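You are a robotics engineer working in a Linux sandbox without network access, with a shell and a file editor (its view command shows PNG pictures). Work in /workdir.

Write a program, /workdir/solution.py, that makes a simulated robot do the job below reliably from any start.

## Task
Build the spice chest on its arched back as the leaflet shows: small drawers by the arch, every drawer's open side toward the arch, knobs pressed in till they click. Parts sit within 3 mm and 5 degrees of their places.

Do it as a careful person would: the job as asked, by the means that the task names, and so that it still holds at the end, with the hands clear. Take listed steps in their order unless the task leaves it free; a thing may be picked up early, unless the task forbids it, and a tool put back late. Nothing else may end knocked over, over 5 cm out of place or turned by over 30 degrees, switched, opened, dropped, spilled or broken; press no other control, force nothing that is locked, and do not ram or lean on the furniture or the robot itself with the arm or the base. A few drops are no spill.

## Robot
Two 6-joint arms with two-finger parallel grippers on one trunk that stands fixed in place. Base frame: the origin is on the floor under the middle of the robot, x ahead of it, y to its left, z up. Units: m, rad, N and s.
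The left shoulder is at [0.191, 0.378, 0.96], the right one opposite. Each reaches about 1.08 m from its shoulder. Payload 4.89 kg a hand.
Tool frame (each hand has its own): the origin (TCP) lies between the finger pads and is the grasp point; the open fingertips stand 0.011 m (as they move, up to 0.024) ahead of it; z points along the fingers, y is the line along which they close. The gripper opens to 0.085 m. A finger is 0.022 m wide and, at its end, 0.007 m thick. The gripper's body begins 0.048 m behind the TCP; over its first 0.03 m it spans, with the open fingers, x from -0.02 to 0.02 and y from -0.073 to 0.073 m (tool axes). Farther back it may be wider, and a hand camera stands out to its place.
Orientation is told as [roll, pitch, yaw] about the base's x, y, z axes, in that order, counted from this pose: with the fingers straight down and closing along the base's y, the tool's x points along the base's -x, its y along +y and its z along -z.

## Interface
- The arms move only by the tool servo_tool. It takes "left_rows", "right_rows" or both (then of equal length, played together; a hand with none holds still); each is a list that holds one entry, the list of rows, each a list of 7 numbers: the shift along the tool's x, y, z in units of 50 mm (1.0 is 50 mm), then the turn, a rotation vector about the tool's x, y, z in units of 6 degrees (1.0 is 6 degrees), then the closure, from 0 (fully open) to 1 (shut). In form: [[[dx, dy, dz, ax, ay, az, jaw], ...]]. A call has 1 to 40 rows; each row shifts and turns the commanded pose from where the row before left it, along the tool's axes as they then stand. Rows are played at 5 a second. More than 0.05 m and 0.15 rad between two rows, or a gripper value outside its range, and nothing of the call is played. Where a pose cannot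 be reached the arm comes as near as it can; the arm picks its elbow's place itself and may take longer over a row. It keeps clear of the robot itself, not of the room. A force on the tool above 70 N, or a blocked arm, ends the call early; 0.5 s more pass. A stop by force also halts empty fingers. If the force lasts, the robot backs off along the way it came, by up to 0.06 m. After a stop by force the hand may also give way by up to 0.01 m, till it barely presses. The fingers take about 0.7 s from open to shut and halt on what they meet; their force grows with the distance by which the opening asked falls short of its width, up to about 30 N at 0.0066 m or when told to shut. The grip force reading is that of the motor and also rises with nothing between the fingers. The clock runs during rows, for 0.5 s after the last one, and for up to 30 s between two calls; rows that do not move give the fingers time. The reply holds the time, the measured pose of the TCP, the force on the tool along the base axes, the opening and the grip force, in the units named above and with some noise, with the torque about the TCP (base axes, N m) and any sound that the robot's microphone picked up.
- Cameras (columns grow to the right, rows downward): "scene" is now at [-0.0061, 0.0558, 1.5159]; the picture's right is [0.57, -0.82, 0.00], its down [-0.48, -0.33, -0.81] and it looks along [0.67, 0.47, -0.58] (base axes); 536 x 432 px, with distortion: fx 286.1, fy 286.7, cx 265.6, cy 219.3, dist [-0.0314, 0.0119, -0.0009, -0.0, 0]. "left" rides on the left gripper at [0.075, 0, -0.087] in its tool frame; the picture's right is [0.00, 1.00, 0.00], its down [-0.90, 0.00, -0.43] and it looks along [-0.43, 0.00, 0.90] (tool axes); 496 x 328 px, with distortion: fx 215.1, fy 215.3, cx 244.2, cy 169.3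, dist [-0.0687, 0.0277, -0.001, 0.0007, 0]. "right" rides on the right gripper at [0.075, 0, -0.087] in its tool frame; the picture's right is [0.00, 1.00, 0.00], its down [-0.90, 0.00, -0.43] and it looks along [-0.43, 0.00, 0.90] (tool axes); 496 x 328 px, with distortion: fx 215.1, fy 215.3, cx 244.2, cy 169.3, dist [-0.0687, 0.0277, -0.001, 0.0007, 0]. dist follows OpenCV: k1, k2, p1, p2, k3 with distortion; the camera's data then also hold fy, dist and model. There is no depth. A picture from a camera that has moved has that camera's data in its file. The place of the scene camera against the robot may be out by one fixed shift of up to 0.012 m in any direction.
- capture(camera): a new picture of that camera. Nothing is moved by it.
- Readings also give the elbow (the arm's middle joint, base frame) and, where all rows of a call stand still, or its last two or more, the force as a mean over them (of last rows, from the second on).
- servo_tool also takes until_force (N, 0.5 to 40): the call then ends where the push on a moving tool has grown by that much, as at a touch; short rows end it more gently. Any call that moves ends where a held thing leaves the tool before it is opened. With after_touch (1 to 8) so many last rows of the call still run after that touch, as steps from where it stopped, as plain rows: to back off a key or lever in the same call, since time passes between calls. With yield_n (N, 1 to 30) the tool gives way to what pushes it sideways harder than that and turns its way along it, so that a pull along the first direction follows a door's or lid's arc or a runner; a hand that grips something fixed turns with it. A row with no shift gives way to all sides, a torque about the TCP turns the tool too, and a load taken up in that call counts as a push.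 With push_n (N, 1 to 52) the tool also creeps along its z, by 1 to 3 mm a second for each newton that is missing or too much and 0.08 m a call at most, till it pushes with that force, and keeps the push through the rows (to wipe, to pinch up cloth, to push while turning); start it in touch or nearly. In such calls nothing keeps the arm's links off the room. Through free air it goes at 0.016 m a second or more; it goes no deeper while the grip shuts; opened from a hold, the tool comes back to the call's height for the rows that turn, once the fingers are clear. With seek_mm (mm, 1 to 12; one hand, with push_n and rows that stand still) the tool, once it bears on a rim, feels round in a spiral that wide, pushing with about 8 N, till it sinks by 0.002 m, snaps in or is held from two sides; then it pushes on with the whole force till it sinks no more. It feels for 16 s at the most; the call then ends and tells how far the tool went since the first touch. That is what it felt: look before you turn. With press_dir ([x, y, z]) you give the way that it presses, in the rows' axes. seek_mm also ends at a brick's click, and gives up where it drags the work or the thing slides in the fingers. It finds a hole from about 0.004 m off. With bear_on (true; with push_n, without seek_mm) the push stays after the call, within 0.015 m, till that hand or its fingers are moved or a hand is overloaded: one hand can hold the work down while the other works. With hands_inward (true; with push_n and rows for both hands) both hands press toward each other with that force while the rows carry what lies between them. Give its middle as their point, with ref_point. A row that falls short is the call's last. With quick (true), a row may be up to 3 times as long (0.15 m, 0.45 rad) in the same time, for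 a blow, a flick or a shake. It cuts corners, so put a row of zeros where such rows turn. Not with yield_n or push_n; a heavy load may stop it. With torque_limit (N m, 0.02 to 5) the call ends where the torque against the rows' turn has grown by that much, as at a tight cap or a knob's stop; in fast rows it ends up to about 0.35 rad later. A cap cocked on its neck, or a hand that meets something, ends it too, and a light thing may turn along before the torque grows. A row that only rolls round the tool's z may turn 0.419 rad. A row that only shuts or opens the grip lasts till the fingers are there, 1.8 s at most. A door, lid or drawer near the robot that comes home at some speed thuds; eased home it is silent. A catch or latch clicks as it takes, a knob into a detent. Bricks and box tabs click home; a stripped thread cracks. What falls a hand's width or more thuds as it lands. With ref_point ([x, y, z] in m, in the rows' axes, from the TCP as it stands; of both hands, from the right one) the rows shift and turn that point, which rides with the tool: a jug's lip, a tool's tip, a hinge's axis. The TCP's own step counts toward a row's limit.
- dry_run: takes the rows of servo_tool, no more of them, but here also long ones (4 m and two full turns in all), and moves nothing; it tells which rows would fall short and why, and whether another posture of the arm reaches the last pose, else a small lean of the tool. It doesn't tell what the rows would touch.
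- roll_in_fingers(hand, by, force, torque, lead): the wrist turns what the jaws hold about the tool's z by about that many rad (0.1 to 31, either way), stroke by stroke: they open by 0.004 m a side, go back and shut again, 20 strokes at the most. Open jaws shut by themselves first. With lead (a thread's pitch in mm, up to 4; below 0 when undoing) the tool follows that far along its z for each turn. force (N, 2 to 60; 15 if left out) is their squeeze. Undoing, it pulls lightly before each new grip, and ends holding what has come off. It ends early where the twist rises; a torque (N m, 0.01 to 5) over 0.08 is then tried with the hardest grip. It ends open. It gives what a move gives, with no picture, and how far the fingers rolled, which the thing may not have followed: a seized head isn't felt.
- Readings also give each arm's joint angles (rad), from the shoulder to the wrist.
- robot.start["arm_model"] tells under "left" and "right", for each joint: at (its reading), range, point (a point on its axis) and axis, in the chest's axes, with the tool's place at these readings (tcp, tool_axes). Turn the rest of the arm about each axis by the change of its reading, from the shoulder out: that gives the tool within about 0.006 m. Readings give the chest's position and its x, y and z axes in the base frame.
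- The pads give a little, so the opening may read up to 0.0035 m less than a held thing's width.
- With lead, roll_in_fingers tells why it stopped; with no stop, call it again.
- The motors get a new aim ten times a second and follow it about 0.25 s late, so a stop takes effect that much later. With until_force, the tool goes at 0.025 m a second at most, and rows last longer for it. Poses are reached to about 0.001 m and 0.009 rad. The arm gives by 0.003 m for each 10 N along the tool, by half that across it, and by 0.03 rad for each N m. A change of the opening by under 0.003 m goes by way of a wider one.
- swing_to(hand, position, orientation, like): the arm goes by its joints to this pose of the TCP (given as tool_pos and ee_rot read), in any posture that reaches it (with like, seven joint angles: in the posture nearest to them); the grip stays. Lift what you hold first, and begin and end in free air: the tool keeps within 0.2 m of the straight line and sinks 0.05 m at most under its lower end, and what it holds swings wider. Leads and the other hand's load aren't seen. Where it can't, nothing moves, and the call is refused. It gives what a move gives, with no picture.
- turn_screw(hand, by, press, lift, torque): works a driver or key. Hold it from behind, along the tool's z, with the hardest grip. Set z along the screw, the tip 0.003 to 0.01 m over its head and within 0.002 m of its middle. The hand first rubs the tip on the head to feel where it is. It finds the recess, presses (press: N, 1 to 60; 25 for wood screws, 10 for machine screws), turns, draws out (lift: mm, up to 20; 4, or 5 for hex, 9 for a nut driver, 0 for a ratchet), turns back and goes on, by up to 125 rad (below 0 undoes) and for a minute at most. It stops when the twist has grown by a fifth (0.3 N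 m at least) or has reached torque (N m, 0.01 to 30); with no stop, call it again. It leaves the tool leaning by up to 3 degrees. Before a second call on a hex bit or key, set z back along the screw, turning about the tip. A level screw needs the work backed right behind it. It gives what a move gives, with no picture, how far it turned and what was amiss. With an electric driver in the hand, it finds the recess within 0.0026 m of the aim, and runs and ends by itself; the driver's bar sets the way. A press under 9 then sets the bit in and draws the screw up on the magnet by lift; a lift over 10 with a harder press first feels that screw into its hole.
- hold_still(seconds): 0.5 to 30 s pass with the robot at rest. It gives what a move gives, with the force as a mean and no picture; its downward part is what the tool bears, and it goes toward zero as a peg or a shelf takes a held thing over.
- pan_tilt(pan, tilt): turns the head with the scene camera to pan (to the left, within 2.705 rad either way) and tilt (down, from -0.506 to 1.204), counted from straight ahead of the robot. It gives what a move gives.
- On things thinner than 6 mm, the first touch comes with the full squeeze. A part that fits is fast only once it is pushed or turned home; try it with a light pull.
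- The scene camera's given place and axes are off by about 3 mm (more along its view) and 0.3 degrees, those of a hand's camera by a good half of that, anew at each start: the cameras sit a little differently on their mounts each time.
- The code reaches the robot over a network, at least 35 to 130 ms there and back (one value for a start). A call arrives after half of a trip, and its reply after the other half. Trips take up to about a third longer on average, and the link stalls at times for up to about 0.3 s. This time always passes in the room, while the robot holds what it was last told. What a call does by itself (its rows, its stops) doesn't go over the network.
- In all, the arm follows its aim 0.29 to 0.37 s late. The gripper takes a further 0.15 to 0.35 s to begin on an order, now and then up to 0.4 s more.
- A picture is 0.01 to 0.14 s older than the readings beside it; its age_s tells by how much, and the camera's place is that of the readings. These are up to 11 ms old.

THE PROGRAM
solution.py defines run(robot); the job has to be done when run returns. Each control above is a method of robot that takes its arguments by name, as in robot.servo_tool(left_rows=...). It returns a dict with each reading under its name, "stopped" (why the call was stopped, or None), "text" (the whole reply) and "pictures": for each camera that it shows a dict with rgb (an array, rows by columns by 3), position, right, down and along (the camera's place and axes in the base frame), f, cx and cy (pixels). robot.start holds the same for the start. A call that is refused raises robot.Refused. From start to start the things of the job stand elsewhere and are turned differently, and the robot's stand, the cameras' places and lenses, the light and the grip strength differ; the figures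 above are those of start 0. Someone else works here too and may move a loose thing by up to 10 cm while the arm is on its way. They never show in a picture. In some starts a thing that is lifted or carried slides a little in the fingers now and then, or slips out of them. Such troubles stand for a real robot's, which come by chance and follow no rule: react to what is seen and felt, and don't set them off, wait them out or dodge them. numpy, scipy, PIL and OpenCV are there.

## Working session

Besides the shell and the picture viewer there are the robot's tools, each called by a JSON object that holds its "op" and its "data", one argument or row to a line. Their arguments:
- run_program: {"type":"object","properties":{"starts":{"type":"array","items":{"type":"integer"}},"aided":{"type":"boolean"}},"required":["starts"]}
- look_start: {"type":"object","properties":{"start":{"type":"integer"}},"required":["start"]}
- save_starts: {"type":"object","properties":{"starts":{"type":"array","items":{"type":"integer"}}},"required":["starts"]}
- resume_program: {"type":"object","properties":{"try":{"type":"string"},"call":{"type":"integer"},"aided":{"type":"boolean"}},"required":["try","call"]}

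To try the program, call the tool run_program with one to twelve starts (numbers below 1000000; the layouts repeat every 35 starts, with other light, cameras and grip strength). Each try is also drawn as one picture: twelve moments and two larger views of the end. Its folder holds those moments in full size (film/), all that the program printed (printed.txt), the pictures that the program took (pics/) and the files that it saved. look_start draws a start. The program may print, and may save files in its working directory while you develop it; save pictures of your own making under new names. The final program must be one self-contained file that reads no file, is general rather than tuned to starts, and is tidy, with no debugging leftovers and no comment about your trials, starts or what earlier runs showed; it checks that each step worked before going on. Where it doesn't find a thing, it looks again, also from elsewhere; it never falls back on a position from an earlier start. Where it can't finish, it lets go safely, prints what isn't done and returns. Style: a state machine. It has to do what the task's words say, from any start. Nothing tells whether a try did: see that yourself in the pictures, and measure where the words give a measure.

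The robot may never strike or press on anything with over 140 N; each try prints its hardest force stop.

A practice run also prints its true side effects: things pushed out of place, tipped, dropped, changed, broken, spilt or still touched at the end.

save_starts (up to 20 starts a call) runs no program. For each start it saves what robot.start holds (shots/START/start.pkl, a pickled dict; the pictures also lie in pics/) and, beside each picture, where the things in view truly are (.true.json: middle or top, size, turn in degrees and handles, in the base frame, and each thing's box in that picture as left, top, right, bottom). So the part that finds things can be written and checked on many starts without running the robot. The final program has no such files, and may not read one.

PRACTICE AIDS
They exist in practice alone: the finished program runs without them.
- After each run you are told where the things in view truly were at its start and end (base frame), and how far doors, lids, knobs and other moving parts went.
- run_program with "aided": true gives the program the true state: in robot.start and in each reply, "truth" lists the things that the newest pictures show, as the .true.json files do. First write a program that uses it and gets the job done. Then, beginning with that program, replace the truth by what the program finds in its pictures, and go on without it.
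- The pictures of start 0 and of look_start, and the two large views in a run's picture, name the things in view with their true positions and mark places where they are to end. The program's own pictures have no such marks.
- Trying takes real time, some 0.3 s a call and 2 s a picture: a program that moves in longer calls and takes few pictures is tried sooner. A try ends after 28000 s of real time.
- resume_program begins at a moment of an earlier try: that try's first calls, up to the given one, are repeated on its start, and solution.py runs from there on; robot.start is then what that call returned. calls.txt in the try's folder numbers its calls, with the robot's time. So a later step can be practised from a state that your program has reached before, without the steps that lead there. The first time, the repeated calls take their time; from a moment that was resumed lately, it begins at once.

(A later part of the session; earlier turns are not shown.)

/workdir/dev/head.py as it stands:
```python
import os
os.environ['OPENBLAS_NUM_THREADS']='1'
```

{"op": "run_program", "data": {
  "starts": [121,122,123,124,125,126,127,128,129,130,131,132]
}}

```text
start 121: the program ran to its end; ended at 879 s after 485 calls; force stops 0; side effects: none; picture: runs/036_start121/film.png
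truly, at the start (base frame, m): arched chest back middle [0.799, 0.009, 0.75], turned -78.0 degrees; chest side middle [0.655, 0.262, 0.781], turned -180.0 degrees; chest side middle [0.7, 0.262, 0.781], turned -180.0 degrees; plain dovetailed board middle [0.745, 0.262, 0.781], turned -90.0 degrees; grooved dovetailed board middle [0.79, 0.262, 0.781], turned -90.0 degrees; chest shelf board middle [0.835, 0.262, 0.781], turned -90.0 degrees; chest divider middle [0.88, 0.307, 0.781], turned 0.0 degrees; chest divider middle [0.88, 0.217, 0.781], turned 0.0 degrees; wide spice drawer middle [0.656, -0.288, 0.775], turned -103.0 degrees; small spice drawer middle [0.758, -0.161, 0.775], turned -92.0 degrees; small spice drawer middle [0.76, -0.267, 0.775], turned -22.0 degrees; small spice drawer middle [0.816, -0.389, 0.775], turned -100.0 degrees; walnut drawer knob middle [0.943, -0.124, 0.755], turned 97.0 degrees; walnut drawer knob middle [0.895, -0.205, 0.755], turned 26.0 degrees; walnut drawer knob middle [0.915, -0.277, 0.755], turned 82.0 degrees; walnut drawer knob middle [0.958, -0.331, 0.755], turned -90.0 degrees
truly, at the end (base frame, m): arched chest back middle [0.709, 0.011, 0.75], turned -77.0 degrees; chest side middle [0.716, -0.09, 0.784], turned 103.0 degrees; chest side middle [0.669, 0.104, 0.784], turned -77.0 degrees; plain dovetailed board middle [0.632, -0.007, 0.784], turned -77.0 degrees; grooved dovetailed board middle [0.753, 0.021, 0.784], turned -76.0 degrees; chest shelf board middle [0.692, 0.007, 0.784], turned -77.0 degrees; chest divider middle [0.715, 0.046, 0.784], turned -77.0 degrees; chest divider middle [0.73, -0.018, 0.784], turned 103.0 degrees; wide spice drawer middle [0.663, 0.0, 0.784], turned -77.0 degrees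; small spice drawer middle [0.707, 0.078, 0.784], turned -76.0 degrees; small spice drawer middle [0.738, -0.049, 0.784], turned -76.0 degrees; small spice drawer middle [0.721, 0.014, 0.784], turned -77.0 degrees; walnut drawer knob middle [0.663, 0.0, 0.824], turned 114.0 degrees; walnut drawer knob middle [0.707, 0.078, 0.824], turned 19.0 degrees; walnut drawer knob middle [0.738, -0.049, 0.824], turned 73.0 degrees; walnut drawer knob middle [0.721, 0.014, 0.824], turned -100.0 degrees
pick: the knob is no longer where it was
The spice chest is built.

start 122: the program ran to its end; ended at 772 s after 436 calls; force stops 0; side effects: none; picture: runs/036_start122/film.png
truly, at the start (base frame, m): arched chest back middle [0.834, 0.003, 0.75], turned 13.0 degrees; chest side middle [0.705, 0.262, 0.781], turned -180.0 degrees; chest side middle [0.75, 0.262, 0.781], turned -180.0 degrees; plain dovetailed board middle [0.795, 0.262, 0.781], turned -90.0 degrees; grooved dovetailed board middle [0.84, 0.262, 0.781], turned -90.0 degrees; chest shelf board middle [0.885, 0.262, 0.781], turned -90.0 degrees; chest divider middle [0.93, 0.307, 0.781], turned 0.0 degrees; chest divider middle [0.93, 0.217, 0.781], turned 0.0 degrees; wide spice drawer middle [0.713, -0.277, 0.775], turned 75.0 degrees; small spice drawer middle [0.84, -0.185, 0.775], turned -21.0 degrees; small spice drawer middle [0.873, -0.266, 0.775], turned 96.0 degrees; small spice drawer middle [0.851, -0.403, 0.775], turned -77.0 degrees; walnut drawer knob middle [0.907, -0.147, 0.755], turned -13.0 degrees; walnut drawer knob middle [0.962, -0.201, 0.767], turned -90.0 degrees; walnut drawer knob middle [1.019, -0.257, 0.755], turned 40.0 degrees; walnut drawer knob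 middle [0.944, -0.378, 0.755], turned -50.0 degrees
truly, at the end (base frame, m): arched chest back middle [0.759, 0.017, 0.75], turned 14.0 degrees; chest side middle [0.86, 0.024, 0.784], turned -166.0 degrees; chest side middle [0.666, -0.023, 0.784], turned 14.0 degrees; plain dovetailed board middle [0.778, -0.06, 0.784], turned 14.0 degrees; grooved dovetailed board middle [0.748, 0.061, 0.784], turned 14.0 degrees; chest shelf board middle [0.763, 0.001, 0.784], turned 14.0 degrees; chest divider middle [0.724, 0.022, 0.784], turned 14.0 degrees; chest divider middle [0.787, 0.039, 0.784], turned 14.0 degrees; wide spice drawer middle [0.771, -0.028, 0.784], turned 14.0 degrees; small spice drawer middle [0.692, 0.015, 0.784], turned 14.0 degrees; small spice drawer middle [0.755, 0.03, 0.784], turned 14.0 degrees; small spice drawer middle [0.82, 0.046, 0.784], turned 14.0 degrees; walnut drawer knob middle [0.755, 0.03, 0.824], turned -21.0 degrees; walnut drawer knob middle [0.82, 0.046, 0.824], turned -99.0 degrees; walnut drawer knob middle [0.771, -0.028, 0.824], turned 31.0 degrees; walnut drawer knob middle [0.692, 0.015, 0.824], turned -58.0 degrees
The spice chest is built.

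start 123: the program ran to its end; ended at 826 s after 459 calls; force stops 0; side effects: none; picture: runs/036_start123/film.png
truly, at the start (base frame, m): arched chest back middle [0.808, 0.07, 0.75], turned 3.0 degrees; chest side middle [0.655, 0.362, 0.781], turned -180.0 degrees; chest side middle [0.7, 0.362, 0.781], turned -180.0 degrees; plain dovetailed board middle [0.745, 0.362, 0.781], turned -90.0 degrees; grooved dovetailed board middle [0.79, 0.362, 0.781], turned -90.0 degrees; chest shelf board middle [0.835, 0.362, 0.781], turned -90.0 degrees; chest divider middle [0.88, 0.407, 0.781], turned 0.0 degrees; chest divider middle [0.88, 0.317, 0.781], turned 0.0 degrees; wide spice drawer middle [0.654, -0.168, 0.775], turned -93.0 degrees; small spice drawer middle [0.76, -0.087, 0.775], turned -83.0 degrees; small spice drawer middle [0.762, -0.17, 0.775], turned 84.0 degrees; small spice drawer middle [0.757, -0.287, 0.775], turned -108.0 degrees; walnut drawer knob middle [0.936, -0.077, 0.755], turned -80.0 degrees; walnut drawer knob middle [0.889, -0.121, 0.755], turned 11.0 degrees; walnut drawer knob middle [0.902, -0.172, 0.755], turned -9.0 degrees; walnut drawer knob middle [0.883, -0.24, 0.748], turned -77.0 degrees
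truly, at the end (base frame, m): arched chest back middle [0.747, 0.109, 0.75], turned 2.0 degrees; chest side middle [0.848, 0.096, 0.784], turned -178.0 degrees; chest side middle [0.648, 0.09, 0.784], turned 2.0 degrees; plain dovetailed board middle [0.749, 0.031, 0.784], turned -178.0 degrees; grooved dovetailed board middle [0.746, 0.155, 0.784], turned 2.0 degrees; chest shelf board middle [0.748, 0.093, 0.784], turned 2.0 degrees; chest divider middle [0.714, 0.122, 0.784], turned -178.0 degrees; chest divider middle [0.78, 0.125, 0.784], turned 2.0 degrees; wide spice drawer middle [0.749, 0.063, 0.784], turned 2.0 degrees; small spice drawer middle [0.813, 0.126, 0.784], turned 2.0 degrees; small spice drawer middle [0.746, 0.124, 0.784], turned 2.0 degrees; small spice drawer middle [0.681, 0.121, 0.784], turned 2.0 degrees; walnut drawer knob middle [0.746, 0.124, 0.824], turned -100.0 degrees; walnut drawer knob middle [0.681, 0.121, 0.824], turned 13.0 degrees; walnut drawer knob middle [0.813, 0.126, 0.824], turned -10.0 degrees; walnut drawer knob middle [0.749, 0.063, 0.824], turned -32.0 degrees
draw_near: the arched back is no longer where it was
The spice chest is built.

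start 124: the program ran to its end; ended at 821 s after 448 calls; force stops 0; side effects: none; picture: runs/036_start124/film.png
truly, at the start (base frame, m): arched chest back middle [0.861, 0.063, 0.75], turned 4.0 degrees; chest side middle [0.705, 0.312, 0.781], turned -180.0 degrees; chest side middle [0.75, 0.312, 0.781], turned -180.0 degrees; plain dovetailed board middle [0.795, 0.312, 0.781], turned -90.0 degrees; grooved dovetailed board middle [0.84, 0.312, 0.781], turned -90.0 degrees; chest shelf board middle [0.885, 0.312, 0.781], turned -90.0 degrees; chest divider middle [0.93, 0.357, 0.781], turned 0.0 degrees; chest divider middle [0.93, 0.267, 0.781], turned 0.0 degrees; wide spice drawer middle [0.694, -0.114, 0.775], turned -84.0 degrees; small spice drawer middle [0.816, -0.135, 0.775], turned -160.0 degrees; small spice drawer middle [0.795, -0.245, 0.775], turned 61.0 degrees; small spice drawer middle [0.777, -0.355, 0.775], turned 173.0 degrees; walnut drawer knob middle [0.949, -0.101, 0.755], turned 52.0 degrees; walnut drawer knob middle [0.989, -0.234, 0.755], turned 36.0 degrees; walnut drawer knob middle [0.962, -0.283, 0.755], turned 31.0 degrees; walnut drawer knob middle [0.94, -0.326, 0.755], turned 20.0 degrees
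truly, at the end (base frame, m): arched chest back middle [0.763, 0.057, 0.75], turned -3.0 degrees; chest side middle [0.862, 0.034, 0.784], turned 177.0 degrees; chest side middle [0.662, 0.046, 0.784], turned -3.0 degrees; plain dovetailed board middle [0.759, -0.022, 0.784], turned 177.0 degrees; grooved dovetailed board middle [0.765, 0.102, 0.784], turned -3.0 degrees; chest shelf board middle [0.762, 0.04, 0.784], turned -3.0 degrees; chest divider middle [0.731, 0.072, 0.784], turned -3.0 degrees; chest divider middle [0.796, 0.069, 0.784], turned 176.0 degrees; wide spice drawer middle [0.759, 0.009, 0.784], turned -3.0 degrees; small spice drawer middle [0.828, 0.067, 0.784], turned -3.0 degrees; small spice drawer middle [0.764, 0.07, 0.784], turned -4.0 degrees; small spice drawer middle [0.698, 0.074, 0.784], turned -3.0 degrees; walnut drawer knob middle [0.828, 0.067, 0.824], turned 49.0 degrees; walnut drawer knob middle [0.759, 0.009, 0.824], turned 35.0 degrees; walnut drawer knob middle [0.764, 0.07, 0.824], turned 28.0 degrees; walnut drawer knob middle [0.698, 0.074, 0.824], turned 41.0 degrees
draw_near: the arched back is no longer where it was
carry: the right arm stopped in row 9 (right hand): the held thing left the tool; the commanded pose is now the measured one
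The spice chest is built.

start 125: the program ran to its end; ended at 826 s after 450 calls; force stops 0; side effects: none; picture: runs/036_start125/film.png
truly, at the start (base frame, m): arched chest back middle [0.877, 0.008, 0.75], turned -87.0 degrees; chest side middle [0.705, 0.262, 0.781], turned -180.0 degrees; chest side middle [0.75, 0.262, 0.781], turned -180.0 degrees; plain dovetailed board middle [0.795, 0.262, 0.781], turned -90.0 degrees; grooved dovetailed board middle [0.84, 0.262, 0.781], turned -90.0 degrees; chest shelf board middle [0.885, 0.262, 0.781], turned -90.0 degrees; chest divider middle [0.93, 0.307, 0.781], turned 0.0 degrees; chest divider middle [0.93, 0.217, 0.781], turned 0.0 degrees; wide spice drawer middle [0.716, -0.195, 0.775], turned 94.0 degrees; small spice drawer middle [0.808, -0.161, 0.775], turned -97.0 degrees; small spice drawer middle [0.803, -0.274, 0.775], turned 107.0 degrees; small spice drawer middle [0.757, -0.387, 0.775], turned 17.0 degrees; walnut drawer knob middle [0.928, -0.135, 0.755], turned 75.0 degrees; walnut drawer knob middle [0.997, -0.268, 0.755], turned -58.0 degrees; walnut drawer knob middle [0.91, -0.283, 0.767], turned -88.0 degrees; walnut drawer knob middle [0.967, -0.363, 0.755], turned -173.0 degrees
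truly, at the end (base frame, m): arched chest back middle [0.76, 0.02, 0.75], turned -87.0 degrees; chest side middle [0.748, -0.081, 0.784], turned 93.0 degrees; chest side middle [0.737, 0.119, 0.784], turned -87.0 degrees; plain dovetailed board middle [0.68, 0.016, 0.784], turned 93.0 degrees; grooved dovetailed board middle [0.805, 0.023, 0.784], turned -87.0 degrees; chest shelf board middle [0.742, 0.02, 0.784], turned -87.0 degrees; chest divider middle [0.772, 0.054, 0.784], turned -87.0 degrees; chest divider middle [0.774, -0.012, 0.784], turned 93.0 degrees; wide spice drawer middle [0.711, 0.017, 0.784], turned -87.0 degrees; small spice drawer middle [0.773, 0.021, 0.784], turned -88.0 degrees; small spice drawer middle [0.777, -0.044, 0.784], turned -87.0 degrees; small spice drawer middle [0.771, 0.087, 0.784], turned -87.0 degrees; walnut drawer knob middle [0.777, -0.044, 0.824], turned 79.0 degrees; walnut drawer knob middle [0.711, 0.017, 0.824], turned -53.0 degrees; walnut drawer knob middle [0.771, 0.087, 0.824], turned -86.0 degrees; walnut drawer knob middle [0.773, 0.021, 0.824], turned -168.0 degrees
The spice chest is built.

start 126: the program ran to its end; ended at 862 s after 479 calls; force stops 0; side effects: none; picture: runs/036_start126/film.png
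truly, at the start (base frame, m): arched chest back middle [0.771, 0.043, 0.75], turned -170.0 degrees; chest side middle [0.655, 0.312, 0.781], turned -180.0 degrees; chest side middle [0.7, 0.312, 0.781], turned -180.0 degrees; plain dovetailed board middle [0.745, 0.312, 0.781], turned -90.0 degrees; grooved dovetailed board middle [0.79, 0.312, 0.781], turned -90.0 degrees; chest shelf board middle [0.835, 0.312, 0.781], turned -90.0 degrees; chest divider middle [0.88, 0.357, 0.781], turned 0.0 degrees; chest divider middle [0.88, 0.267, 0.781], turned 0.0 degrees; wide spice drawer middle [0.642, -0.234, 0.775], turned -90.0 degrees; small spice drawer middle [0.722, -0.117, 0.775], turned -92.0 degrees; small spice drawer middle [0.751, -0.215, 0.775], turned 63.0 degrees; small spice drawer middle [0.901, -0.393, 0.775], turned -3.0 degrees; walnut drawer knob middle [0.938, -0.143, 0.755], turned -1.0 degrees; walnut drawer knob middle [0.848, -0.177, 0.767], turned -88.0 degrees; walnut drawer knob middle [0.914, -0.264, 0.755], turned -149.0 degrees; walnut drawer knob middle [0.945, -0.304, 0.755], turned -22.0 degrees
truly, at the end (base frame, m): arched chest back middle [0.771, 0.043, 0.75], turned -170.0 degrees; chest side middle [0.67, 0.043, 0.784], turned 10.0 degrees; chest side middle [0.867, 0.076, 0.784], turned -170.0 degrees; plain dovetailed board middle [0.758, 0.121, 0.784], turned -171.0 degrees; grooved dovetailed board middle [0.779, -0.002, 0.784], turned -170.0 degrees; chest shelf board middle [0.768, 0.059, 0.784], turned -170.0 degrees; chest divider middle [0.806, 0.034, 0.784], turned -170.0 degrees; chest divider middle [0.741, 0.024, 0.784], turned 10.0 degrees; wide spice drawer middle [0.764, 0.09, 0.784], turned -171.0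 degrees; small spice drawer middle [0.839, 0.04, 0.784], turned -170.0 degrees; small spice drawer middle [0.709, 0.019, 0.784], turned -171.0 degrees; small spice drawer middle [0.774, 0.029, 0.784], turned -170.0 degrees; walnut drawer knob middle [0.774, 0.029, 0.824], turned 10.0 degrees; walnut drawer knob middle [0.839, 0.04, 0.824], turned -76.0 degrees; walnut drawer knob middle [0.709, 0.019, 0.824], turned -138.0 degrees; walnut drawer knob middle [0.764, 0.09, 0.824], turned 1.0 degrees
carry: the right arm stopped in row 14 (right hand): the held thing left the tool; the commanded pose is now the measured one
The spice chest is built.

start 127: the program ran to its end; ended at 859 s after 462 calls; force stops 0; side effects: none; picture: runs/036_start127/film.png
truly, at the start (base frame, m): arched chest back middle [0.807, 0.055, 0.75], turned 68.0 degrees; chest side middle [0.655, 0.312, 0.781], turned -180.0 degrees; chest side middle [0.7, 0.312, 0.781], turned -180.0 degrees; plain dovetailed board middle [0.745, 0.312, 0.781], turned -90.0 degrees; grooved dovetailed board middle [0.79, 0.312, 0.781], turned -90.0 degrees; chest shelf board middle [0.835, 0.312, 0.781], turned -90.0 degrees; chest divider middle [0.88, 0.357, 0.781], turned 0.0 degrees; chest divider middle [0.88, 0.267, 0.781], turned 0.0 degrees; wide spice drawer middle [0.632, -0.184, 0.775], turned -89.0 degrees; small spice drawer middle [0.712, -0.138, 0.775], turned -77.0 degrees; small spice drawer middle [0.761, -0.245, 0.775], turned 82.0 degrees; small spice drawer middle [0.737, -0.416, 0.775], turned -18.0 degrees; walnut drawer knob middle [0.949, -0.151, 0.755], turned 14.0 degrees; walnut drawer knob middle [0.887, -0.166, 0.755], turned -84.0 degrees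; walnut drawer knob middle [0.84, -0.225, 0.767], turned -98.0 degrees; walnut drawer knob middle [0.91, -0.292, 0.755], turned 137.0 degrees
truly, at the end (base frame, m): arched chest back middle [0.749, 0.056, 0.75], turned 68.0 degrees; chest side middle [0.802, 0.143, 0.784], turned -112.0 degrees; chest side middle [0.727, -0.043, 0.784], turned 68.0 degrees; plain dovetailed board middle [0.822, 0.027, 0.784], turned -112.0 degrees; grooved dovetailed board middle [0.707, 0.074, 0.784], turned 68.0 degrees; chest shelf board middle [0.764, 0.051, 0.784], turned 68.0 degrees; chest divider middle [0.748, 0.093, 0.784], turned 68.0 degrees; chest divider middle [0.724, 0.032, 0.784], turned 68.0 degrees; wide spice drawer middle [0.791, 0.038, 0.784], turned 68.0 degrees; small spice drawer middle [0.712, 0.002, 0.784], turned 68.0 degrees; small spice drawer middle [0.736, 0.062, 0.784], turned 68.0 degrees; small spice drawer middle [0.761, 0.123, 0.784], turned 68.0 degrees; walnut drawer knob middle [0.791, 0.038, 0.824], turned 15.0 degrees; walnut drawer knob middle [0.761, 0.123, 0.824], turned -86.0 degrees; walnut drawer knob middle [0.712, 0.002, 0.824], turned -99.0 degrees; walnut drawer knob middle [0.736, 0.062, 0.824], turned 137.0 degrees
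The spice chest is built.

start 128: the program ran to its end; ended at 1199 s after 688 calls; force stops 0; side effects: none; picture: runs/036_start128/film.png
truly, at the start (base frame, m): arched chest back middle [0.874, 0.014, 0.75], turned -30.0 degrees; chest side middle [0.705, 0.262, 0.781], turned -180.0 degrees; chest side middle [0.75, 0.262, 0.781], turned -180.0 degrees; plain dovetailed board middle [0.795, 0.262, 0.781], turned -90.0 degrees; grooved dovetailed board middle [0.84, 0.262, 0.781], turned -90.0 degrees; chest shelf board middle [0.885, 0.262, 0.781], turned -90.0 degrees; chest divider middle [0.93, 0.307, 0.781], turned 0.0 degrees; chest divider middle [0.93, 0.217, 0.781], turned 0.0 degrees; wide spice drawer middle [0.706, -0.283, 0.775], turned -93.0 degrees; small spice drawer middle [0.804, -0.178, 0.775], turned -99.0 degrees; small spice drawer middle [0.828, -0.293, 0.775], turned -142.0 degrees; small spice drawer middle [0.822, -0.425, 0.775], turned 155.0 degrees; walnut drawer knob middle [0.987, -0.178, 0.755], turned -165.0 degrees; walnut drawer knob middle [0.859, -0.207, 0.748], turned 94.0 degrees; walnut drawer knob middle [0.98, -0.263, 0.755], turned 155.0 degrees; walnut drawer knob middle [0.956, -0.31, 0.755], turned 43.0 degrees
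truly, at the end (base frame, m): arched chest back middle [0.784, 0.014, 0.75], turned -30.0 degrees; chest side middle [0.863, -0.051, 0.784], turned 150.0 degrees; chest side middle [0.689, 0.049, 0.784], turned -30.0 degrees; plain dovetailed board middle [0.745, -0.055, 0.784], turned -30.0 degrees; grooved dovetailed board middle [0.807, 0.053, 0.784], turned -30.0 degrees; chest shelf board middle [0.776, -0.001, 0.784], turned -30.0 degrees; chest divider middle [0.763, 0.042, 0.784], turned -30.0 degrees; wide spice drawer middle [0.761, -0.028, 0.784], turned -30.0 degrees; small spice drawer middle [0.734, 0.057, 0.784], turned -30.0 degrees; small spice drawer middle [0.791, 0.026, 0.784], turned -30.0 degrees; small spice drawer middle [0.848, -0.006, 0.784], turned -30.0 degrees; walnut drawer knob middle [0.987, -0.178, 0.755], turned -165.0 degrees; walnut drawer knob middle [0.859, -0.207, 0.748], turned 94.0 degrees; walnut drawer knob middle [0.98, -0.263, 0.755], turned 155.0 degrees; walnut drawer knob middle [0.956, -0.31, 0.755], turned 43.0 degrees
survey: the grooved dovetailed board is not to be found
survey: the grooved dovetailed board is not to be found
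survey: the grooved dovetailed board is not to be found
survey: the grooved dovetailed board is not to be found
Not done: 1 x grooved dovetailed board, 4 x knob

start 129: the program ran to its end; ended at 831 s after 451 calls; force stops 0; side effects: none; picture: runs/036_start129/film.png
truly, at the start (base frame, m): arched chest back middle [0.793, -0.031, 0.75], turned -99.0 degrees; chest side middle [0.655, 0.212, 0.781], turned -180.0 degrees; chest side middle [0.7, 0.212, 0.781], turned -180.0 degrees; plain dovetailed board middle [0.745, 0.212, 0.781], turned -90.0 degrees; grooved dovetailed board middle [0.79, 0.212, 0.781], turned -90.0 degrees; chest shelf board middle [0.835, 0.212, 0.781], turned -90.0 degrees; chest divider middle [0.88, 0.257, 0.781], turned 0.0 degrees; chest divider middle [0.88, 0.167, 0.781], turned 0.0 degrees; wide spice drawer middle [0.66, -0.373, 0.775], turned -109.0 degrees; small spice drawer middle [0.651, -0.216, 0.775], turned -72.0 degrees; small spice drawer middle [0.774, -0.341, 0.775], turned -73.0 degrees; small spice drawer middle [0.811, -0.469, 0.775], turned -160.0 degrees; walnut drawer knob middle [0.816, -0.277, 0.755], turned -134.0 degrees; walnut drawer knob middle [0.936, -0.293, 0.755], turned 30.0 degrees; walnut drawer knob middle [0.89, -0.34, 0.755], turned 152.0 degrees; walnut drawer knob middle [0.907, -0.393, 0.755], turned 118.0 degrees
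truly, at the end (base frame, m): arched chest back middle [0.748, -0.046, 0.75], turned -100.0 degrees; chest side middle [0.714, -0.142, 0.784], turned 80.0 degrees; chest side middle [0.748, 0.056, 0.784], turned -100.0 degrees; plain dovetailed board middle [0.67, -0.033, 0.784], turned 80.0 degrees; grooved dovetailed board middle [0.793, -0.054, 0.784], turned -99.0 degrees; chest shelf board middle [0.731, -0.043, 0.784], turned -100.0 degrees; chest divider middle [0.767, -0.016, 0.784], turned -100.0 degrees; chest divider middle [0.755, -0.081, 0.784], turned -100.0 degrees; wide spice drawer middle [0.701, -0.037, 0.784], turned -100.0 degrees; small spice drawer middle [0.773, 0.017, 0.784], turned -99.0 degrees; small spice drawer middle [0.75, -0.113, 0.784], turned -100.0 degrees; small spice drawer middle [0.761, -0.049, 0.784], turned -99.0 degrees; walnut drawer knob middle [0.773, 0.017, 0.824], turned -143.0 degrees; walnut drawer knob middle [0.701, -0.037, 0.824], turned 21.0 degrees; walnut drawer knob middle [0.75, -0.113, 0.824], turned 141.0 degrees; walnut drawer knob middle [0.761, -0.049, 0.824], turned 111.0 degrees
carry: the side slipped from the fingers
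pick: the fingers did not close on the small drawer
The spice chest is built.

start 130: the program ran to its end; ended at 839 s after 476 calls; force stops 0; side effects: none; picture: runs/036_start130/film.png
truly, at the start (base frame, m): arched chest back middle [0.761, 0.101, 0.75], turned 12.0 degrees; chest side middle [0.655, 0.362, 0.781], turned -180.0 degrees; chest side middle [0.7, 0.362, 0.781], turned -180.0 degrees; plain dovetailed board middle [0.745, 0.362, 0.781], turned -90.0 degrees; grooved dovetailed board middle [0.79, 0.362, 0.781], turned -90.0 degrees; chest shelf board middle [0.835, 0.362, 0.781], turned -90.0 degrees; chest divider middle [0.88, 0.407, 0.781], turned 0.0 degrees; chest divider middle [0.88, 0.317, 0.781], turned 0.0 degrees; wide spice drawer middle [0.669, -0.139, 0.775], turned -81.0 degrees; small spice drawer middle [0.767, -0.074, 0.775], turned -88.0 degrees; small spice drawer middle [0.768, -0.204, 0.775], turned 112.0 degrees; small spice drawer middle [0.741, -0.283, 0.775], turned 175.0 degrees; walnut drawer knob middle [0.951, -0.062, 0.755], turned -140.0 degrees; walnut drawer knob middle [0.892, -0.1, 0.755], turned 21.0 degrees; walnut drawer knob middle [0.911, -0.158, 0.755], turned 33.0 degrees; walnut drawer knob middle [0.872, -0.293, 0.755], turned -127.0 degrees
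truly, at the end (base frame, m): arched chest back middle [0.76, 0.1, 0.75], turned 11.0 degrees; chest side middle [0.861, 0.104, 0.784], turned -169.0 degrees; chest side middle [0.665, 0.064, 0.784], turned 11.0 degrees; plain dovetailed board middle [0.775, 0.023, 0.784], turned 11.0 degrees; grooved dovetailed board middle [0.751, 0.145, 0.784], turned 11.0 degrees; chest shelf board middle [0.763, 0.084, 0.784], turned 11.0 degrees; chest divider middle [0.725, 0.107, 0.784], turned -169.0 degrees; chest divider middle [0.79, 0.121, 0.784], turned 11.0 degrees; wide spice drawer middle [0.77, 0.055, 0.784], turned 11.0 degrees; small spice drawer middle [0.821, 0.127, 0.784], turned 12.0 degrees; small spice drawer middle [0.757, 0.113, 0.784], turned 11.0 degrees; small spice drawer middle [0.693, 0.101, 0.784], turned 12.0 degrees; walnut drawer knob middle [0.77, 0.055, 0.824], turned -152.0 degrees; walnut drawer knob middle [0.821, 0.127, 0.824], turned 55.0 degrees; walnut drawer knob middle [0.757, 0.113, 0.824], turned 23.0 degrees; walnut drawer knob middle [0.693, 0.101, 0.824], turned -137.0 degrees
The spice chest is built.

start 131: the program ran to its end; ended at 917 s after 515 calls; force stops 0; side effects: none; picture: runs/036_start131/film.png
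truly, at the start (base frame, m): arched chest back middle [0.776, 0.022, 0.75], turned 14.0 degrees; chest side middle [0.655, 0.262, 0.781], turned -180.0 degrees; chest side middle [0.7, 0.262, 0.781], turned -180.0 degrees; plain dovetailed board middle [0.745, 0.262, 0.781], turned -90.0 degrees; grooved dovetailed board middle [0.79, 0.262, 0.781], turned -90.0 degrees; chest shelf board middle [0.835, 0.262, 0.781], turned -90.0 degrees; chest divider middle [0.88, 0.307, 0.781], turned 0.0 degrees; chest divider middle [0.88, 0.217, 0.781], turned 0.0 degrees; wide spice drawer middle [0.664, -0.312, 0.775], turned -91.0 degrees; small spice drawer middle [0.77, -0.157, 0.775], turned -114.0 degrees; small spice drawer middle [0.744, -0.251, 0.775], turned 108.0 degrees; small spice drawer middle [0.762, -0.428, 0.775], turned 77.0 degrees; walnut drawer knob middle [0.894, -0.135, 0.755], turned 108.0 degrees; walnut drawer knob middle [0.908, -0.247, 0.755], turned 92.0 degrees; walnut drawer knob middle [0.962, -0.286, 0.755], turned -75.0 degrees; walnut drawer knob middle [0.958, -0.333, 0.755], turned -52.0 degrees
truly, at the end (base frame, m): arched chest back middle [0.746, 0.005, 0.75], turned 14.0 degrees; chest side middle [0.847, 0.013, 0.784], turned -166.0 degrees; chest side middle [0.653, -0.035, 0.784], turned 14.0 degrees; plain dovetailed board middle [0.765, -0.072, 0.784], turned -166.0 degrees; grooved dovetailed board middle [0.735, 0.049, 0.784], turned 14.0 degrees; chest shelf board middle [0.749, -0.012, 0.784], turned 14.0 degrees; chest divider middle [0.71, 0.01, 0.784], turned 14.0 degrees; chest divider middle [0.774, 0.026, 0.784], turned 14.0 degrees; wide spice drawer middle [0.757, -0.041, 0.784], turned 14.0 degrees;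 small spice drawer middle [0.805, 0.034, 0.784], turned 14.0 degrees; small spice drawer middle [0.679, 0.002, 0.784], turned 14.0 degrees; small spice drawer middle [0.741, 0.019, 0.784], turned 14.0 degrees; walnut drawer knob middle [0.679, 0.002, 0.824], turned 99.0 degrees; walnut drawer knob middle [0.805, 0.034, 0.824], turned 84.0 degrees; walnut drawer knob middle [0.757, -0.041, 0.824], turned -84.0 degrees; walnut drawer knob middle [0.741, 0.019, 0.824], turned -63.0 degrees
carry: the right arm stopped in row 12 (right hand): the held thing left the tool; the commanded pose is now the measured one
carry: the right arm stopped in row 1 (right hand): the held thing left the tool; the commanded pose is now the measured one
carry: the right arm stopped in row 8 (right hand): the held thing left the tool; the commanded pose is now the measured one
The spice chest is built.

start 132: the program ran to its end; ended at 815 s after 460 calls; force stops 0; side effects: none; picture: runs/036_start132/film.png
truly, at the start (base frame, m): arched chest back middle [0.833, 0.029, 0.75], turned -86.0 degrees; chest side middle [0.655, 0.262, 0.781], turned -180.0 degrees; chest side middle [0.7, 0.262, 0.781], turned -180.0 degrees; plain dovetailed board middle [0.745, 0.262, 0.781], turned -90.0 degrees; grooved dovetailed board middle [0.79, 0.262, 0.781], turned -90.0 degrees; chest shelf board middle [0.835, 0.262, 0.781], turned -90.0 degrees; chest divider middle [0.88, 0.307, 0.781], turned 0.0 degrees; chest divider middle [0.88, 0.217, 0.781], turned 0.0 degrees; wide spice drawer middle [0.644, -0.221, 0.775], turned -87.0 degrees; small spice drawer middle [0.73, -0.137, 0.775], turned 154.0 degrees; small spice drawer middle [0.776, -0.234,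 0.775], turned 171.0 degrees; small spice drawer middle [0.68, -0.375, 0.775], turned 5.0 degrees; walnut drawer knob middle [0.883, -0.141, 0.755], turned -145.0 degrees; walnut drawer knob middle [0.942, -0.226, 0.755], turned -118.0 degrees; walnut drawer knob middle [0.913, -0.291, 0.755], turned 179.0 degrees; walnut drawer knob middle [0.839, -0.337, 0.755], turned 157.0 degrees
truly, at the end (base frame, m): arched chest back middle [0.785, 0.015, 0.75], turned -85.0 degrees; chest side middle [0.776, -0.086, 0.784], turned 95.0 degrees; chest side middle [0.76, 0.114, 0.784], turned -85.0 degrees; plain dovetailed board middle [0.706, 0.009, 0.784], turned 95.0 degrees; grooved dovetailed board middle [0.83, 0.019, 0.784], turned -85.0 degrees; chest shelf board middle [0.768, 0.014, 0.784], turned -85.0 degrees; chest divider middle [0.796, 0.049, 0.784], turned -85.0 degrees; chest divider middle [0.8, -0.017, 0.784], turned 95.0 degrees; wide spice drawer middle [0.738, 0.012, 0.784], turned -85.0 degrees; small spice drawer middle [0.804, -0.049, 0.784], turned -85.0 degrees; small spice drawer middle [0.798, 0.015, 0.784], turned -86.0 degrees; small spice drawer middle [0.793, 0.081, 0.784], turned -86.0 degrees; walnut drawer knob middle [0.804, -0.049, 0.824], turned -140.0 degrees; walnut drawer knob middle [0.798, 0.015, 0.824], turned -114.0 degrees; walnut drawer knob middle [0.738, 0.012, 0.824], turned -176.0 degrees; walnut drawer knob middle [0.793, 0.081, 0.824], turned 161.0 degrees
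The spice chest is built.
```

View /workdir/runs/036_start128/film.png

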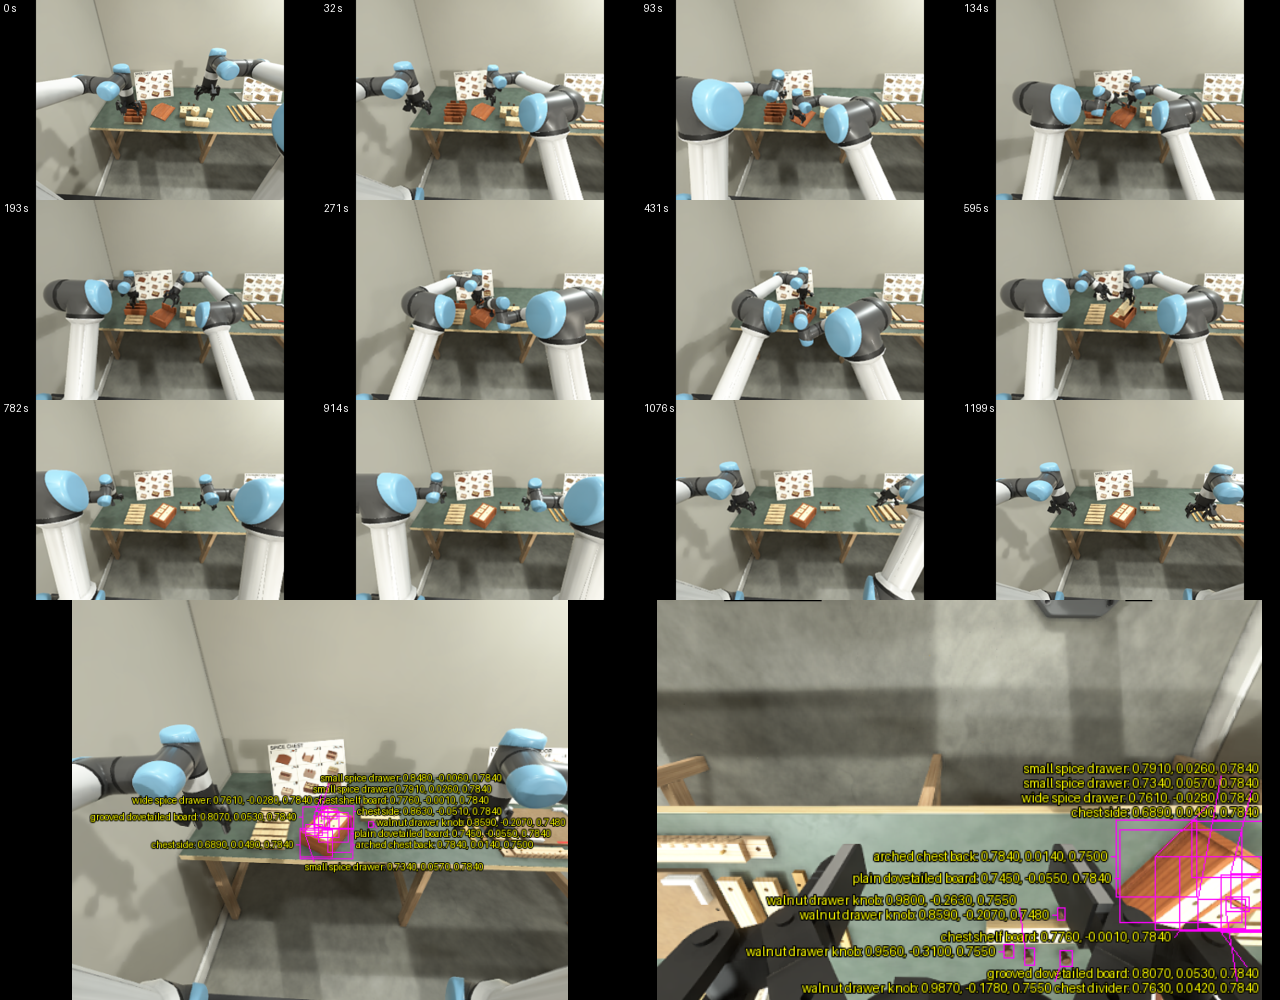

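```bash
cd /workdir; cp solution.py dev/solution_036.py; ls runs/036_start128 | head; ls runs/036_start128/pics | wc -l; head -5 runs/036_start128/calls.txt; cat dev/trace.py; cat dev/off.py; cat dev/mk.sh
```

```text
calls.txt
film
film.png
pics
printed.txt
solution.py
534
1 0.1 s capture
2 2.2 s servo_tool
3 2.2 s capture
4 3.9 s servo_tool
5 4.0 s capture
# ---- dev tracing of the state machine
import builtins,traceback
def print(*a,**k):
    builtins.print(*a,**k)
    if not k: log('!!',*a)
def _wrap(cls,name,after=None):
    f=getattr(cls,name)
    @functools.wraps(f)
    def g(self,*a,**k):
        if after is None:
            log('>>',name,self.place and self.place.shape.name,'cpu%.0f'%time.process_time())
            if name in('choose','recover','carry','check','dispatch'): _snap(self,name)
            if name==STOP_AT: return None
        r=f(self,*a,**k)
        if after: after(self,r,*a)
        return r
    setattr(cls,name,g)
class _P(pickle.Pickler):
    def persistent_id(s,o):
        if isinstance(o,Shape): return ('shape',o.name)
        if isinstance(o,Spy): return ('robot',)
        if isinstance(o,type) and globals().get(o.__name__) is o and o.__module__==__name__: return ('cls',o.__name__)
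class _U(pickle.Unpickler):
    def persistent_load(s,i): return s.robot if i[0]=='robot' else globals()[i[1]] if i[0]=='cls' else {h.name:h for h in KIT}[i[1]]
def _snap(job,name):
    r=job.rig.readings; job.rig.readings={k:v for k,v in r.items() if k!='pictures'}
    with open(f's{job.rig.robot.n:03d}_{name}.job','wb') as f: _P(f).dump(job)
STOP_AT=None; RESUME=None
for _n,_f in list(vars(Assembly).items()):
    if callable(_f) and not isinstance(_f,staticmethod) and _f.__code__.co_argcount==1 and _n not in('run','report','note_rack','grasp','check_grip','let_go','count_trouble','last_look','close_in','lift_clear'): _wrap(Assembly,_n)
_wrap(Bench,'add',lambda s,r,p:log('   found',p.shape.name,show(p.T)))
_wrap(Assembly,'measure',lambda s,r,v:log('   at',dev6(s.home,s.held.part.T),'slid',dev6(inv(s.held.hold.T),s.held.part.offset),'chest',show(s.bench.back.T)[:30],'sup %.2f %d'%support(s.held.part,v,s.bench.others(s.held.part)),'%.2f %d'%_FC[0]))
_sp=stands_proud
def stands_proud(b,p,pl,v):
    r=_sp(b,p,pl,v); log('   sits',p.shape.name[:8],r and round(r*1e3,1),_BF[0],'chest %.2f'%_FC[0][0]); return r
_bf=best_fit; _BF=[0]
def best_fit(p,poses,*a,**k):
    r=_bf(p,poses,*a,**k); _BF[0]=dev6(poses[0],r[1])+' sup %.2f %d'%r[0]; return r
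_wrap(Assembly,'lower_to',lambda s,r,*a:log('   h',dev6(s.home,s.held.part.T),'*' if r else ''))
_wrap(Assembly,'grasp',lambda s,r:log('   grasped',s.held.part.shape.name,s.held.arm.name,'cost %.2f'%s.held.hold.cost,show(s.held.part.T),'w',s.held.arm.width,_BF[0]))
_fc=fit_chest; _FC=[0]
def fit_chest(*a,**k):
    r=_fc(*a,**k); _FC[0]=r; return r
_fi=find_chest
def find_chest(*a,**k):
    r=_fi(*a,**k); _FC[0]=r; return r
_or=orient
def orient(p,*a):
    r=_or(p,*a)
    if p.shape in WRONG_FLIPS: log('   orient flip',r,p.evidence-p.evidence[0],show(p.T))
    return r
def run(robot):
    cv2.setNumThreads(1)
    try:
        if RESUME:
            first=pickle.load(open(os.path.dirname(RESUME)+'/first.pkl','rb')); robot.start={**first,**robot.start}
            u=_U(open(RESUME,'rb')); u.robot=Spy(robot); job=u.load(); u.robot.rig=job.rig; u.robot.last=job.rig.readings; _JOB[:]=[job.bench]
            u.robot.n=int(os.path.basename(RESUME)[1:].split('_')[0])
            fresh=Assembly(u.robot); u.robot.rig=job.rig; _JOB[:]=[job.bench]
            for a,b in((job,fresh),(job.bench,fresh.bench),(job.rig,fresh.rig),*zip(job.rig.arms,fresh.rig.arms)):
                for k,v in vars(b).items(): vars(a).setdefault(k,v)
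            job.locate=getattr(job,os.path.basename(RESUME)[:-4].split('_',1)[1])
        else: job=Assembly(Spy(robot))
        job.run()
    except Exception as e: log(traceback.format_exc()); builtins.print('CRASH',repr(e))
"""offline helpers: load program modules and saved views"""
import glob,pickle,time,sys,os
os.environ['OPENBLAS_NUM_THREADS']='1'
for f in sorted(glob.glob('/workdir/dev/src/*.py')): exec(compile(open(f).read(),f,'exec'))
np.set_printoptions(precision=2,suppress=True,linewidth=170)
def log(*a): print(*a)
class Fake:
    Refused=Exception
def rundir(run): return glob.glob(f'/workdir/runs/*{run}')[-1]
def open_run(run):
    r=Fake(); r.start=pickle.load(open(rundir(run)+'/first.pkl','rb')); rig=Rig(r); rig.dir=rundir(run)
    f=rig.dir+'/cast.pkl'
    if not os.path.exists(f):
        import re
        L=open(rig.dir+'/log.txt').read(); m=re.search(r'>> calibrate.*?>> survey.*?#(\d+) capture',L,re.S); c=[np.zeros(3)]*2
        if m:
            ns=[int(n) for n in re.findall(r'#(\d+) capture',m.group(0))]; vs=[getview(rig,n,False) for n in ns[:-1]]; b=getbench(rig,getview(rig,ns[-1]))
            c=[colour_cast([v for v in vs if v.arm is a],b.back) for a in rig.arms]; rig.readings=r.start
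        pickle.dump(c,open(f,'wb'))
    rig.left.cast,rig.right.cast=pickle.load(open(f,'rb')); rig.left.mount=rig.right.mount=np.eye(4)
    return rig
def caps(rig): return [int(os.path.basename(f)[1:-4]) for f in sorted(glob.glob(rig.dir+'/c[0-9]*.pkl'))]
def getview(rig,n,mounts=True):
    d=pickle.load(open(f'{rig.dir}/c{n:03d}.pkl','rb')); p=d['picture']; p['rgb']=cv2.imread(f'{rig.dir}/c{n:03d}.png')[...,::-1].copy()
    rig.readings=d['last']
    if mounts: rig.left.mount,rig.right.mount=d['mounts']
    v=View(p,getattr(rig,d['camera'],None),rig.left.boxes()+rig.right.boxes()); v.d=d; v.n=n; return v
def overlay(v,parts,sc=2,blockers=(),crop=None,mask=True):
    im=cv2.resize(np.asarray(v.rgb).astype(np.uint8)[...,::-1],None,fx=sc,fy=sc,interpolation=cv2.INTER_CUBIC)
    if mask:
        cs,_=cv2.findContours(cv2.resize(v.free.astype(np.uint8),None,fx=sc,fy=sc,interpolation=0),cv2.RETR_LIST,1); cv2.drawContours(im,cs,-1,(255,0,255),1)
    for p in parts:
        P,uv,n,inw=visible_edges(p,v,boxes_of(parts,p)+list(blockers))
        if not len(P): continue
        o,c=find_edges(v,p.shape.material,uv,n,inw,1.5)
        for u,a,b in zip((uv+.5)*sc-.5,o,c): cv2.circle(im,tuple((u*16).round().astype(int)),12,(0,255,0) if abs(a)<.9 and b>.25 else (255,0,0),-1,cv2.LINE_AA,4)
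    if crop is not None:
        c,r=crop; u=((v.project(np.asarray(c))+.5)*sc); im=cv2.getRectSubPix(im,(r,r),tuple(map(float,u)))
    if v.arm: im=im[::-1,::-1].copy()
    cv2.putText(im,str(v.n),(3,14),0,.5,(0,255,255)); return im
def sheet(ims,cols,out='/workdir/v/a.png'):
    H=max(i.shape[0] for i in ims);W=max(i.shape[1] for i in ims)
    ims=[cv2.copyMakeBorder(i,0,H-i.shape[0],0,W-i.shape[1],0) for i in ims]
    while len(ims)%cols: ims.append(np.zeros_like(ims[0]))
    cv2.imwrite(out,np.vstack([np.hstack(ims[k:k+cols]) for k in range(0,len(ims),cols)]))
def show(T): return '(%.1f %.1f %.1f) yaw %.2f tilt %.2f'%(*(T[:3,3]*1e3),np.degrees(heading(T[:3,0])),np.degrees(angle_between(T[:3,2],UP)))
def dev6(A,B):
    D=inv(A)@B; return '[%.1f %.1f %.1f]mm [%.0f %.0f %.0f]mrad'%(*(D[:3,3]*1e3),*(rotvec(D)*1e3))
SH={s.name:s for s in BOARDS+DRAWERS+(BACK,BLOCK,KNOB)}
def getbench(rig,v):
    b=Bench(rig); st=v.d['state']; b.frame=st['frame']
    if isinstance(st['fixtures'],tuple): b.rack,b.outline,b.unseen=st['fixtures']
    b.parts=[Part(SH[n],T) for n,T,c in st['parts']]
    for p,(n,T,c) in zip(b.parts,st['parts']):
        if c: p.ride(b.back if c=='back' else getattr(rig,c))
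    return b
class _U(pickle.Unpickler):
    def persistent_load(s,i): return s.robot if i[0]=='robot' else globals()[i[1]] if i[0]=='cls' else SH[i[1]]
def getjob(path,robot=None):
    u=_U(open(path,'rb')); u.robot=robot or Fake(); j=u.load()
    for a in j.rig.arms: vars(a).setdefault('cast',np.zeros(3))
    vars(j).setdefault('clicked',set()); vars(j).setdefault('vain_searches',0)
    return j

def wrap(angle): return (angle + np.pi) % (2 * np.pi) - np.pi
#!/bin/sh
cd /workdir && cat dev/head.py dev/src/*.py dev/hooks.py "$@" > solution.py && python3 -c "import solution"
```

```bash
cd /workdir; awk '{printf "%s:%s:%s ", $1,$2,substr($4,1,1)}' runs/036_start128/calls.txt | fold -w 4000 | sed -n 1,2p | cut -c1-4000 | tr ' ' '\n' | awk -F: '$2>560 && $2<700' | tr '\n' ' '; ls runs/036_start128/pics | sed -n '230,330p' | grep png | tr '\n' ' '; cat runs/036_start128/pics/$(ls runs/036_start128/pics | grep json | sed -n 130p); cat dev/head.py dev/hooks.py; cat dev/raw.py
```

```text
311:560.1:c 312:564.3:s 313:564.4:c 314:566.2:s 315:567.1:s 316:567.9:s 317:571.0:s 318:576.5:s 319:577.9:s 320:579.6:s 321:579.6:c 322:579.7:c 323:582.6:s 324:582.7:c 325:584.0:s 326:585.4:s 327:586.3:s 328:588.5:s 329:590.0:s 330:594.9:s 331:596.9:s 332:598.0:s 333:598.1:c 334:600.8:s 335:600.8:c 336:603.5:s 337:603.6:c 338:604.8:s 339:608.1:s 340:613.4:s 341:615.2:s 342:618.5:s 343:618.6:c 344:621.2:s 345:621.3:c 346:624.0:s 347:624.0:c 348:625.9 349:629.0:s 350:629.0:c 351:629.1:c 352:634.8:s 353:636.4:s 354:638.1:s 355:638.1:c 356:638.2:c 357:641.8:s 358:646.9:s 359:646.9:c 360:649.0:s 361:649.0:c 362:651.1:s 363:651.2:c 364:656.1:s 365:658.2:s 366:661.3:s 367:662.3:s 368:663.8:s 369:665.2:s 370:668.3:s 371:671.6:s 372:671.6:c 373:673.7:s 374:673.8:c 375:675.6:s 376:675.7:c 377:679.4:s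 378:683.0:s 379:683.1:c 380:687.2:s 381:687.2:c 382:688.5:s 383:688.6:c 384:693.1:s 385:693.1:c 386:695.2:s 387:695.3:c 388:697.4:s 389:697.4:c 424_right.png 426_right.png 428_right.png 430_right.png 432_right.png 435_right.png 437_right.png 439_right.png 441_right.png 443_left.png 445_left.png 447_left.png 449_left.png 451_left.png 453_left.png 455_left.png 457_left.png 459_left.png 462_right.png 464_right.png 466_right.png 468_right.png 470_right.png 472_right.png 474_left.png 476_left.png 478_left.png 480_right.png 482_right.png 484_right.png 487_right.png 489_right.png 491_right.png 493_right.png 495_right.png 497_right.png 499_left.png 501_left.png 503_left.png 506_right.png 508_right.png 510_right.png 513_right.png 515_right.png 517_right.png 519_right.png 521_right.png 523_right.png 525_left.png 527_left.png 529_left.png {"position": [0.6636, 0.4027, 0.9737], "right": [0.9775, 0.2111, -0.0011], "down": [0.1366, -0.6288, 0.7655], "along": [0.161, -0.7485, -0.6434], "f": 215.1, "cx": 244.2, "cy": 169.3, "fy": 215.3, "dist": [-0.0687, 0.0277, -0.001, 0.0007, 0], "model": "radial", "age_s": 0.044}import os
os.environ['OPENBLAS_NUM_THREADS']='1'
# ---- dev hooks
import pickle, time, os
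_T0=time.time()
def log(*a):
    with np.printoptions(precision=2,suppress=True,linewidth=200):
        with open('log.txt','a') as f: print(*a,file=f)
class Spy:
    def __init__(s,robot):
        s._r=robot; s.start=robot.start; s.Refused=robot.Refused; s.n=0; s.last={k:v for k,v in robot.start.items() if k!='pictures'}; s.rig=None
        pickle.dump(s.last,open('first.pkl','wb'))
    def __getattr__(s,name):
        f=getattr(s._r,name)
        def call(**k):
            try: l=f(**k)
            except s.Refused as e: log('  REFUSED',name,e); raise
            s.n+=1
            if name=='capture':
                p=dict(l['pictures'][k['camera']]); rgb=p.pop('rgb'); cv2.imwrite(f'c{s.n:03d}.png',np.asarray(rgb)[...,::-1])
                pickle.dump({'camera':k['camera'],'picture':p,'last':s.last,'truth':l.get('truth'),'mounts':[a.mount for a in s.rig.arms],'state':dev_state()},open(f'c{s.n:03d}.pkl','wb'))
                log(f'  #{s.n} capture',k['camera'])
            elif 't' in l:
                s.last={a:b for a,b in l.items() if a not in('pictures','truth')}
                opt={a:b for a,b in k.items() if not a.endswith('_rows')}
                extra={a:b for a,b in l.items() if not a.startswith(('left_','right_','chest','head','left j','right j','stopped')) and a not in('t','text','pictures','truth')}
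                o=''
                for h in('left','right'):
                    if h+'_rows' in k: o+=f" {h[0].upper()}x{len(k[h+'_rows'][0])} {l[h+'_tool_pos']} {l[h+'_ee_rot']} F{l.get(h+'_mean force',l[h+'_force'])} w{l[h+'_gripper_width']}"
                log(f"  #{s.n} t{l['t']} r{time.time()-_T0:.0f}"+('' if name=='servo_tool' else name)+o.replace(', ',','),opt or '',(l['stopped'] or '')[:110],extra or '')
            return l
        return call
_JOB=[]
def dev_state():
    return _JOB[0].dev_state() if _JOB else None
_init=Rig.__init__
def _rig_init(self,robot):
    _init(self,robot)
    if isinstance(robot,Spy): robot.rig=self
Rig.__init__=_rig_init
def show(T): return '(%.1f %.1f %.1f) yaw %.2f tilt %.2f'%(*(T[:3,3]*1e3),np.degrees(heading(T[:3,0])),np.degrees(angle_between(T[:3,2],UP)))
def dev6(A,B):
    D=inv(A)@B; return '[%.1f %.1f %.1f]mm [%.0f %.0f %.0f]mrad'%(*(D[:3,3]*1e3),*(rotvec(D)*1e3))
_binit=Bench.__init__
def _bench_init(self,rig):
    _binit(self,rig); _JOB[:]=[self]
Bench.__init__=_bench_init
Bench.dev_state=lambda s:{'frame':s.frame,'fixtures':(s.rack,s.outline,s.unseen),'parts':[(p.shape.name,p.T,'back' if isinstance(p.carrier,Part) else p.carrier and p.carrier.name) for p in s.parts]}
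def resume_bench(robot,run,n):
    d=pickle.load(open(f'/workdir/runs/{run}/c{n:03d}.pkl','rb')); first=pickle.load(open(f'/workdir/runs/{run}/first.pkl','rb'))
    robot.start={**first,**d['last'],**robot.start}
    robot=Spy(robot); rig=Rig(robot); rig.left.mount,rig.right.mount=d['mounts']
    SH={s.name:s for s in BOARDS+DRAWERS+(BACK,BLOCK,KNOB)}
    now=rig.readings; rig.readings=d['last']
    b=Bench(rig); st=d['state']; b.frame=st['frame']
    if isinstance(st['fixtures'],tuple): b.rack,b.outline,b.unseen=st['fixtures']
    b.parts=[Part(SH[n],T) for n,T,c in st['parts']]
    for p,(n,T,c) in zip(b.parts,st['parts']):
        if c: p.ride(b.back if c=='back' else getattr(rig,c))
    rig.readings=now
    for a in rig.arms: a.set_jaw(0 if b.carried_by(a) else a.width)
    return b
"""views from a clean run's pics/ (no dev pickles): raw_open(run), raw_view(rig,n)"""
exec(open('/workdir/dev/off.py').read())
import json
def raw_open(run):
    r=Fake(); r.start=pickle.load(open('/workdir/runs/025_start44/first.pkl','rb')); rig=Rig(r); rig.dir=rundir(run); rig.readings=dict(r.start)
    rig.pics={int(os.path.basename(f).split('_')[0]):f[:-4] for f in glob.glob(rig.dir+'/pics/*.png') if 'scene' not in f and '/000_' not in f}
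    return rig
def raw_tool(rig,n):
    p=json.load(open(rig.pics[n]+'.json')); return pose(p['position'],axes(p['along'],p['down']))@inv(CAMERA),p
def raw_view(rig,n,width=OPEN):
    T,p=raw_tool(rig,n); arm=getattr(rig,rig.pics[n].split('_')[-1]); p['rgb']=cv2.imread(rig.pics[n]+'.png')[...,::-1].copy()
    rig.readings={**rig.readings,arm.name+'_tool_pos':T[:3,3],arm.name+'_ee_rot':Rotation.from_matrix(T[:3,:3]@FINGERS_DOWN).as_euler('xyz'),arm.name+'_gripper_width':width}
    v=View(p,arm,arm.boxes()); v.n=n; return v
```

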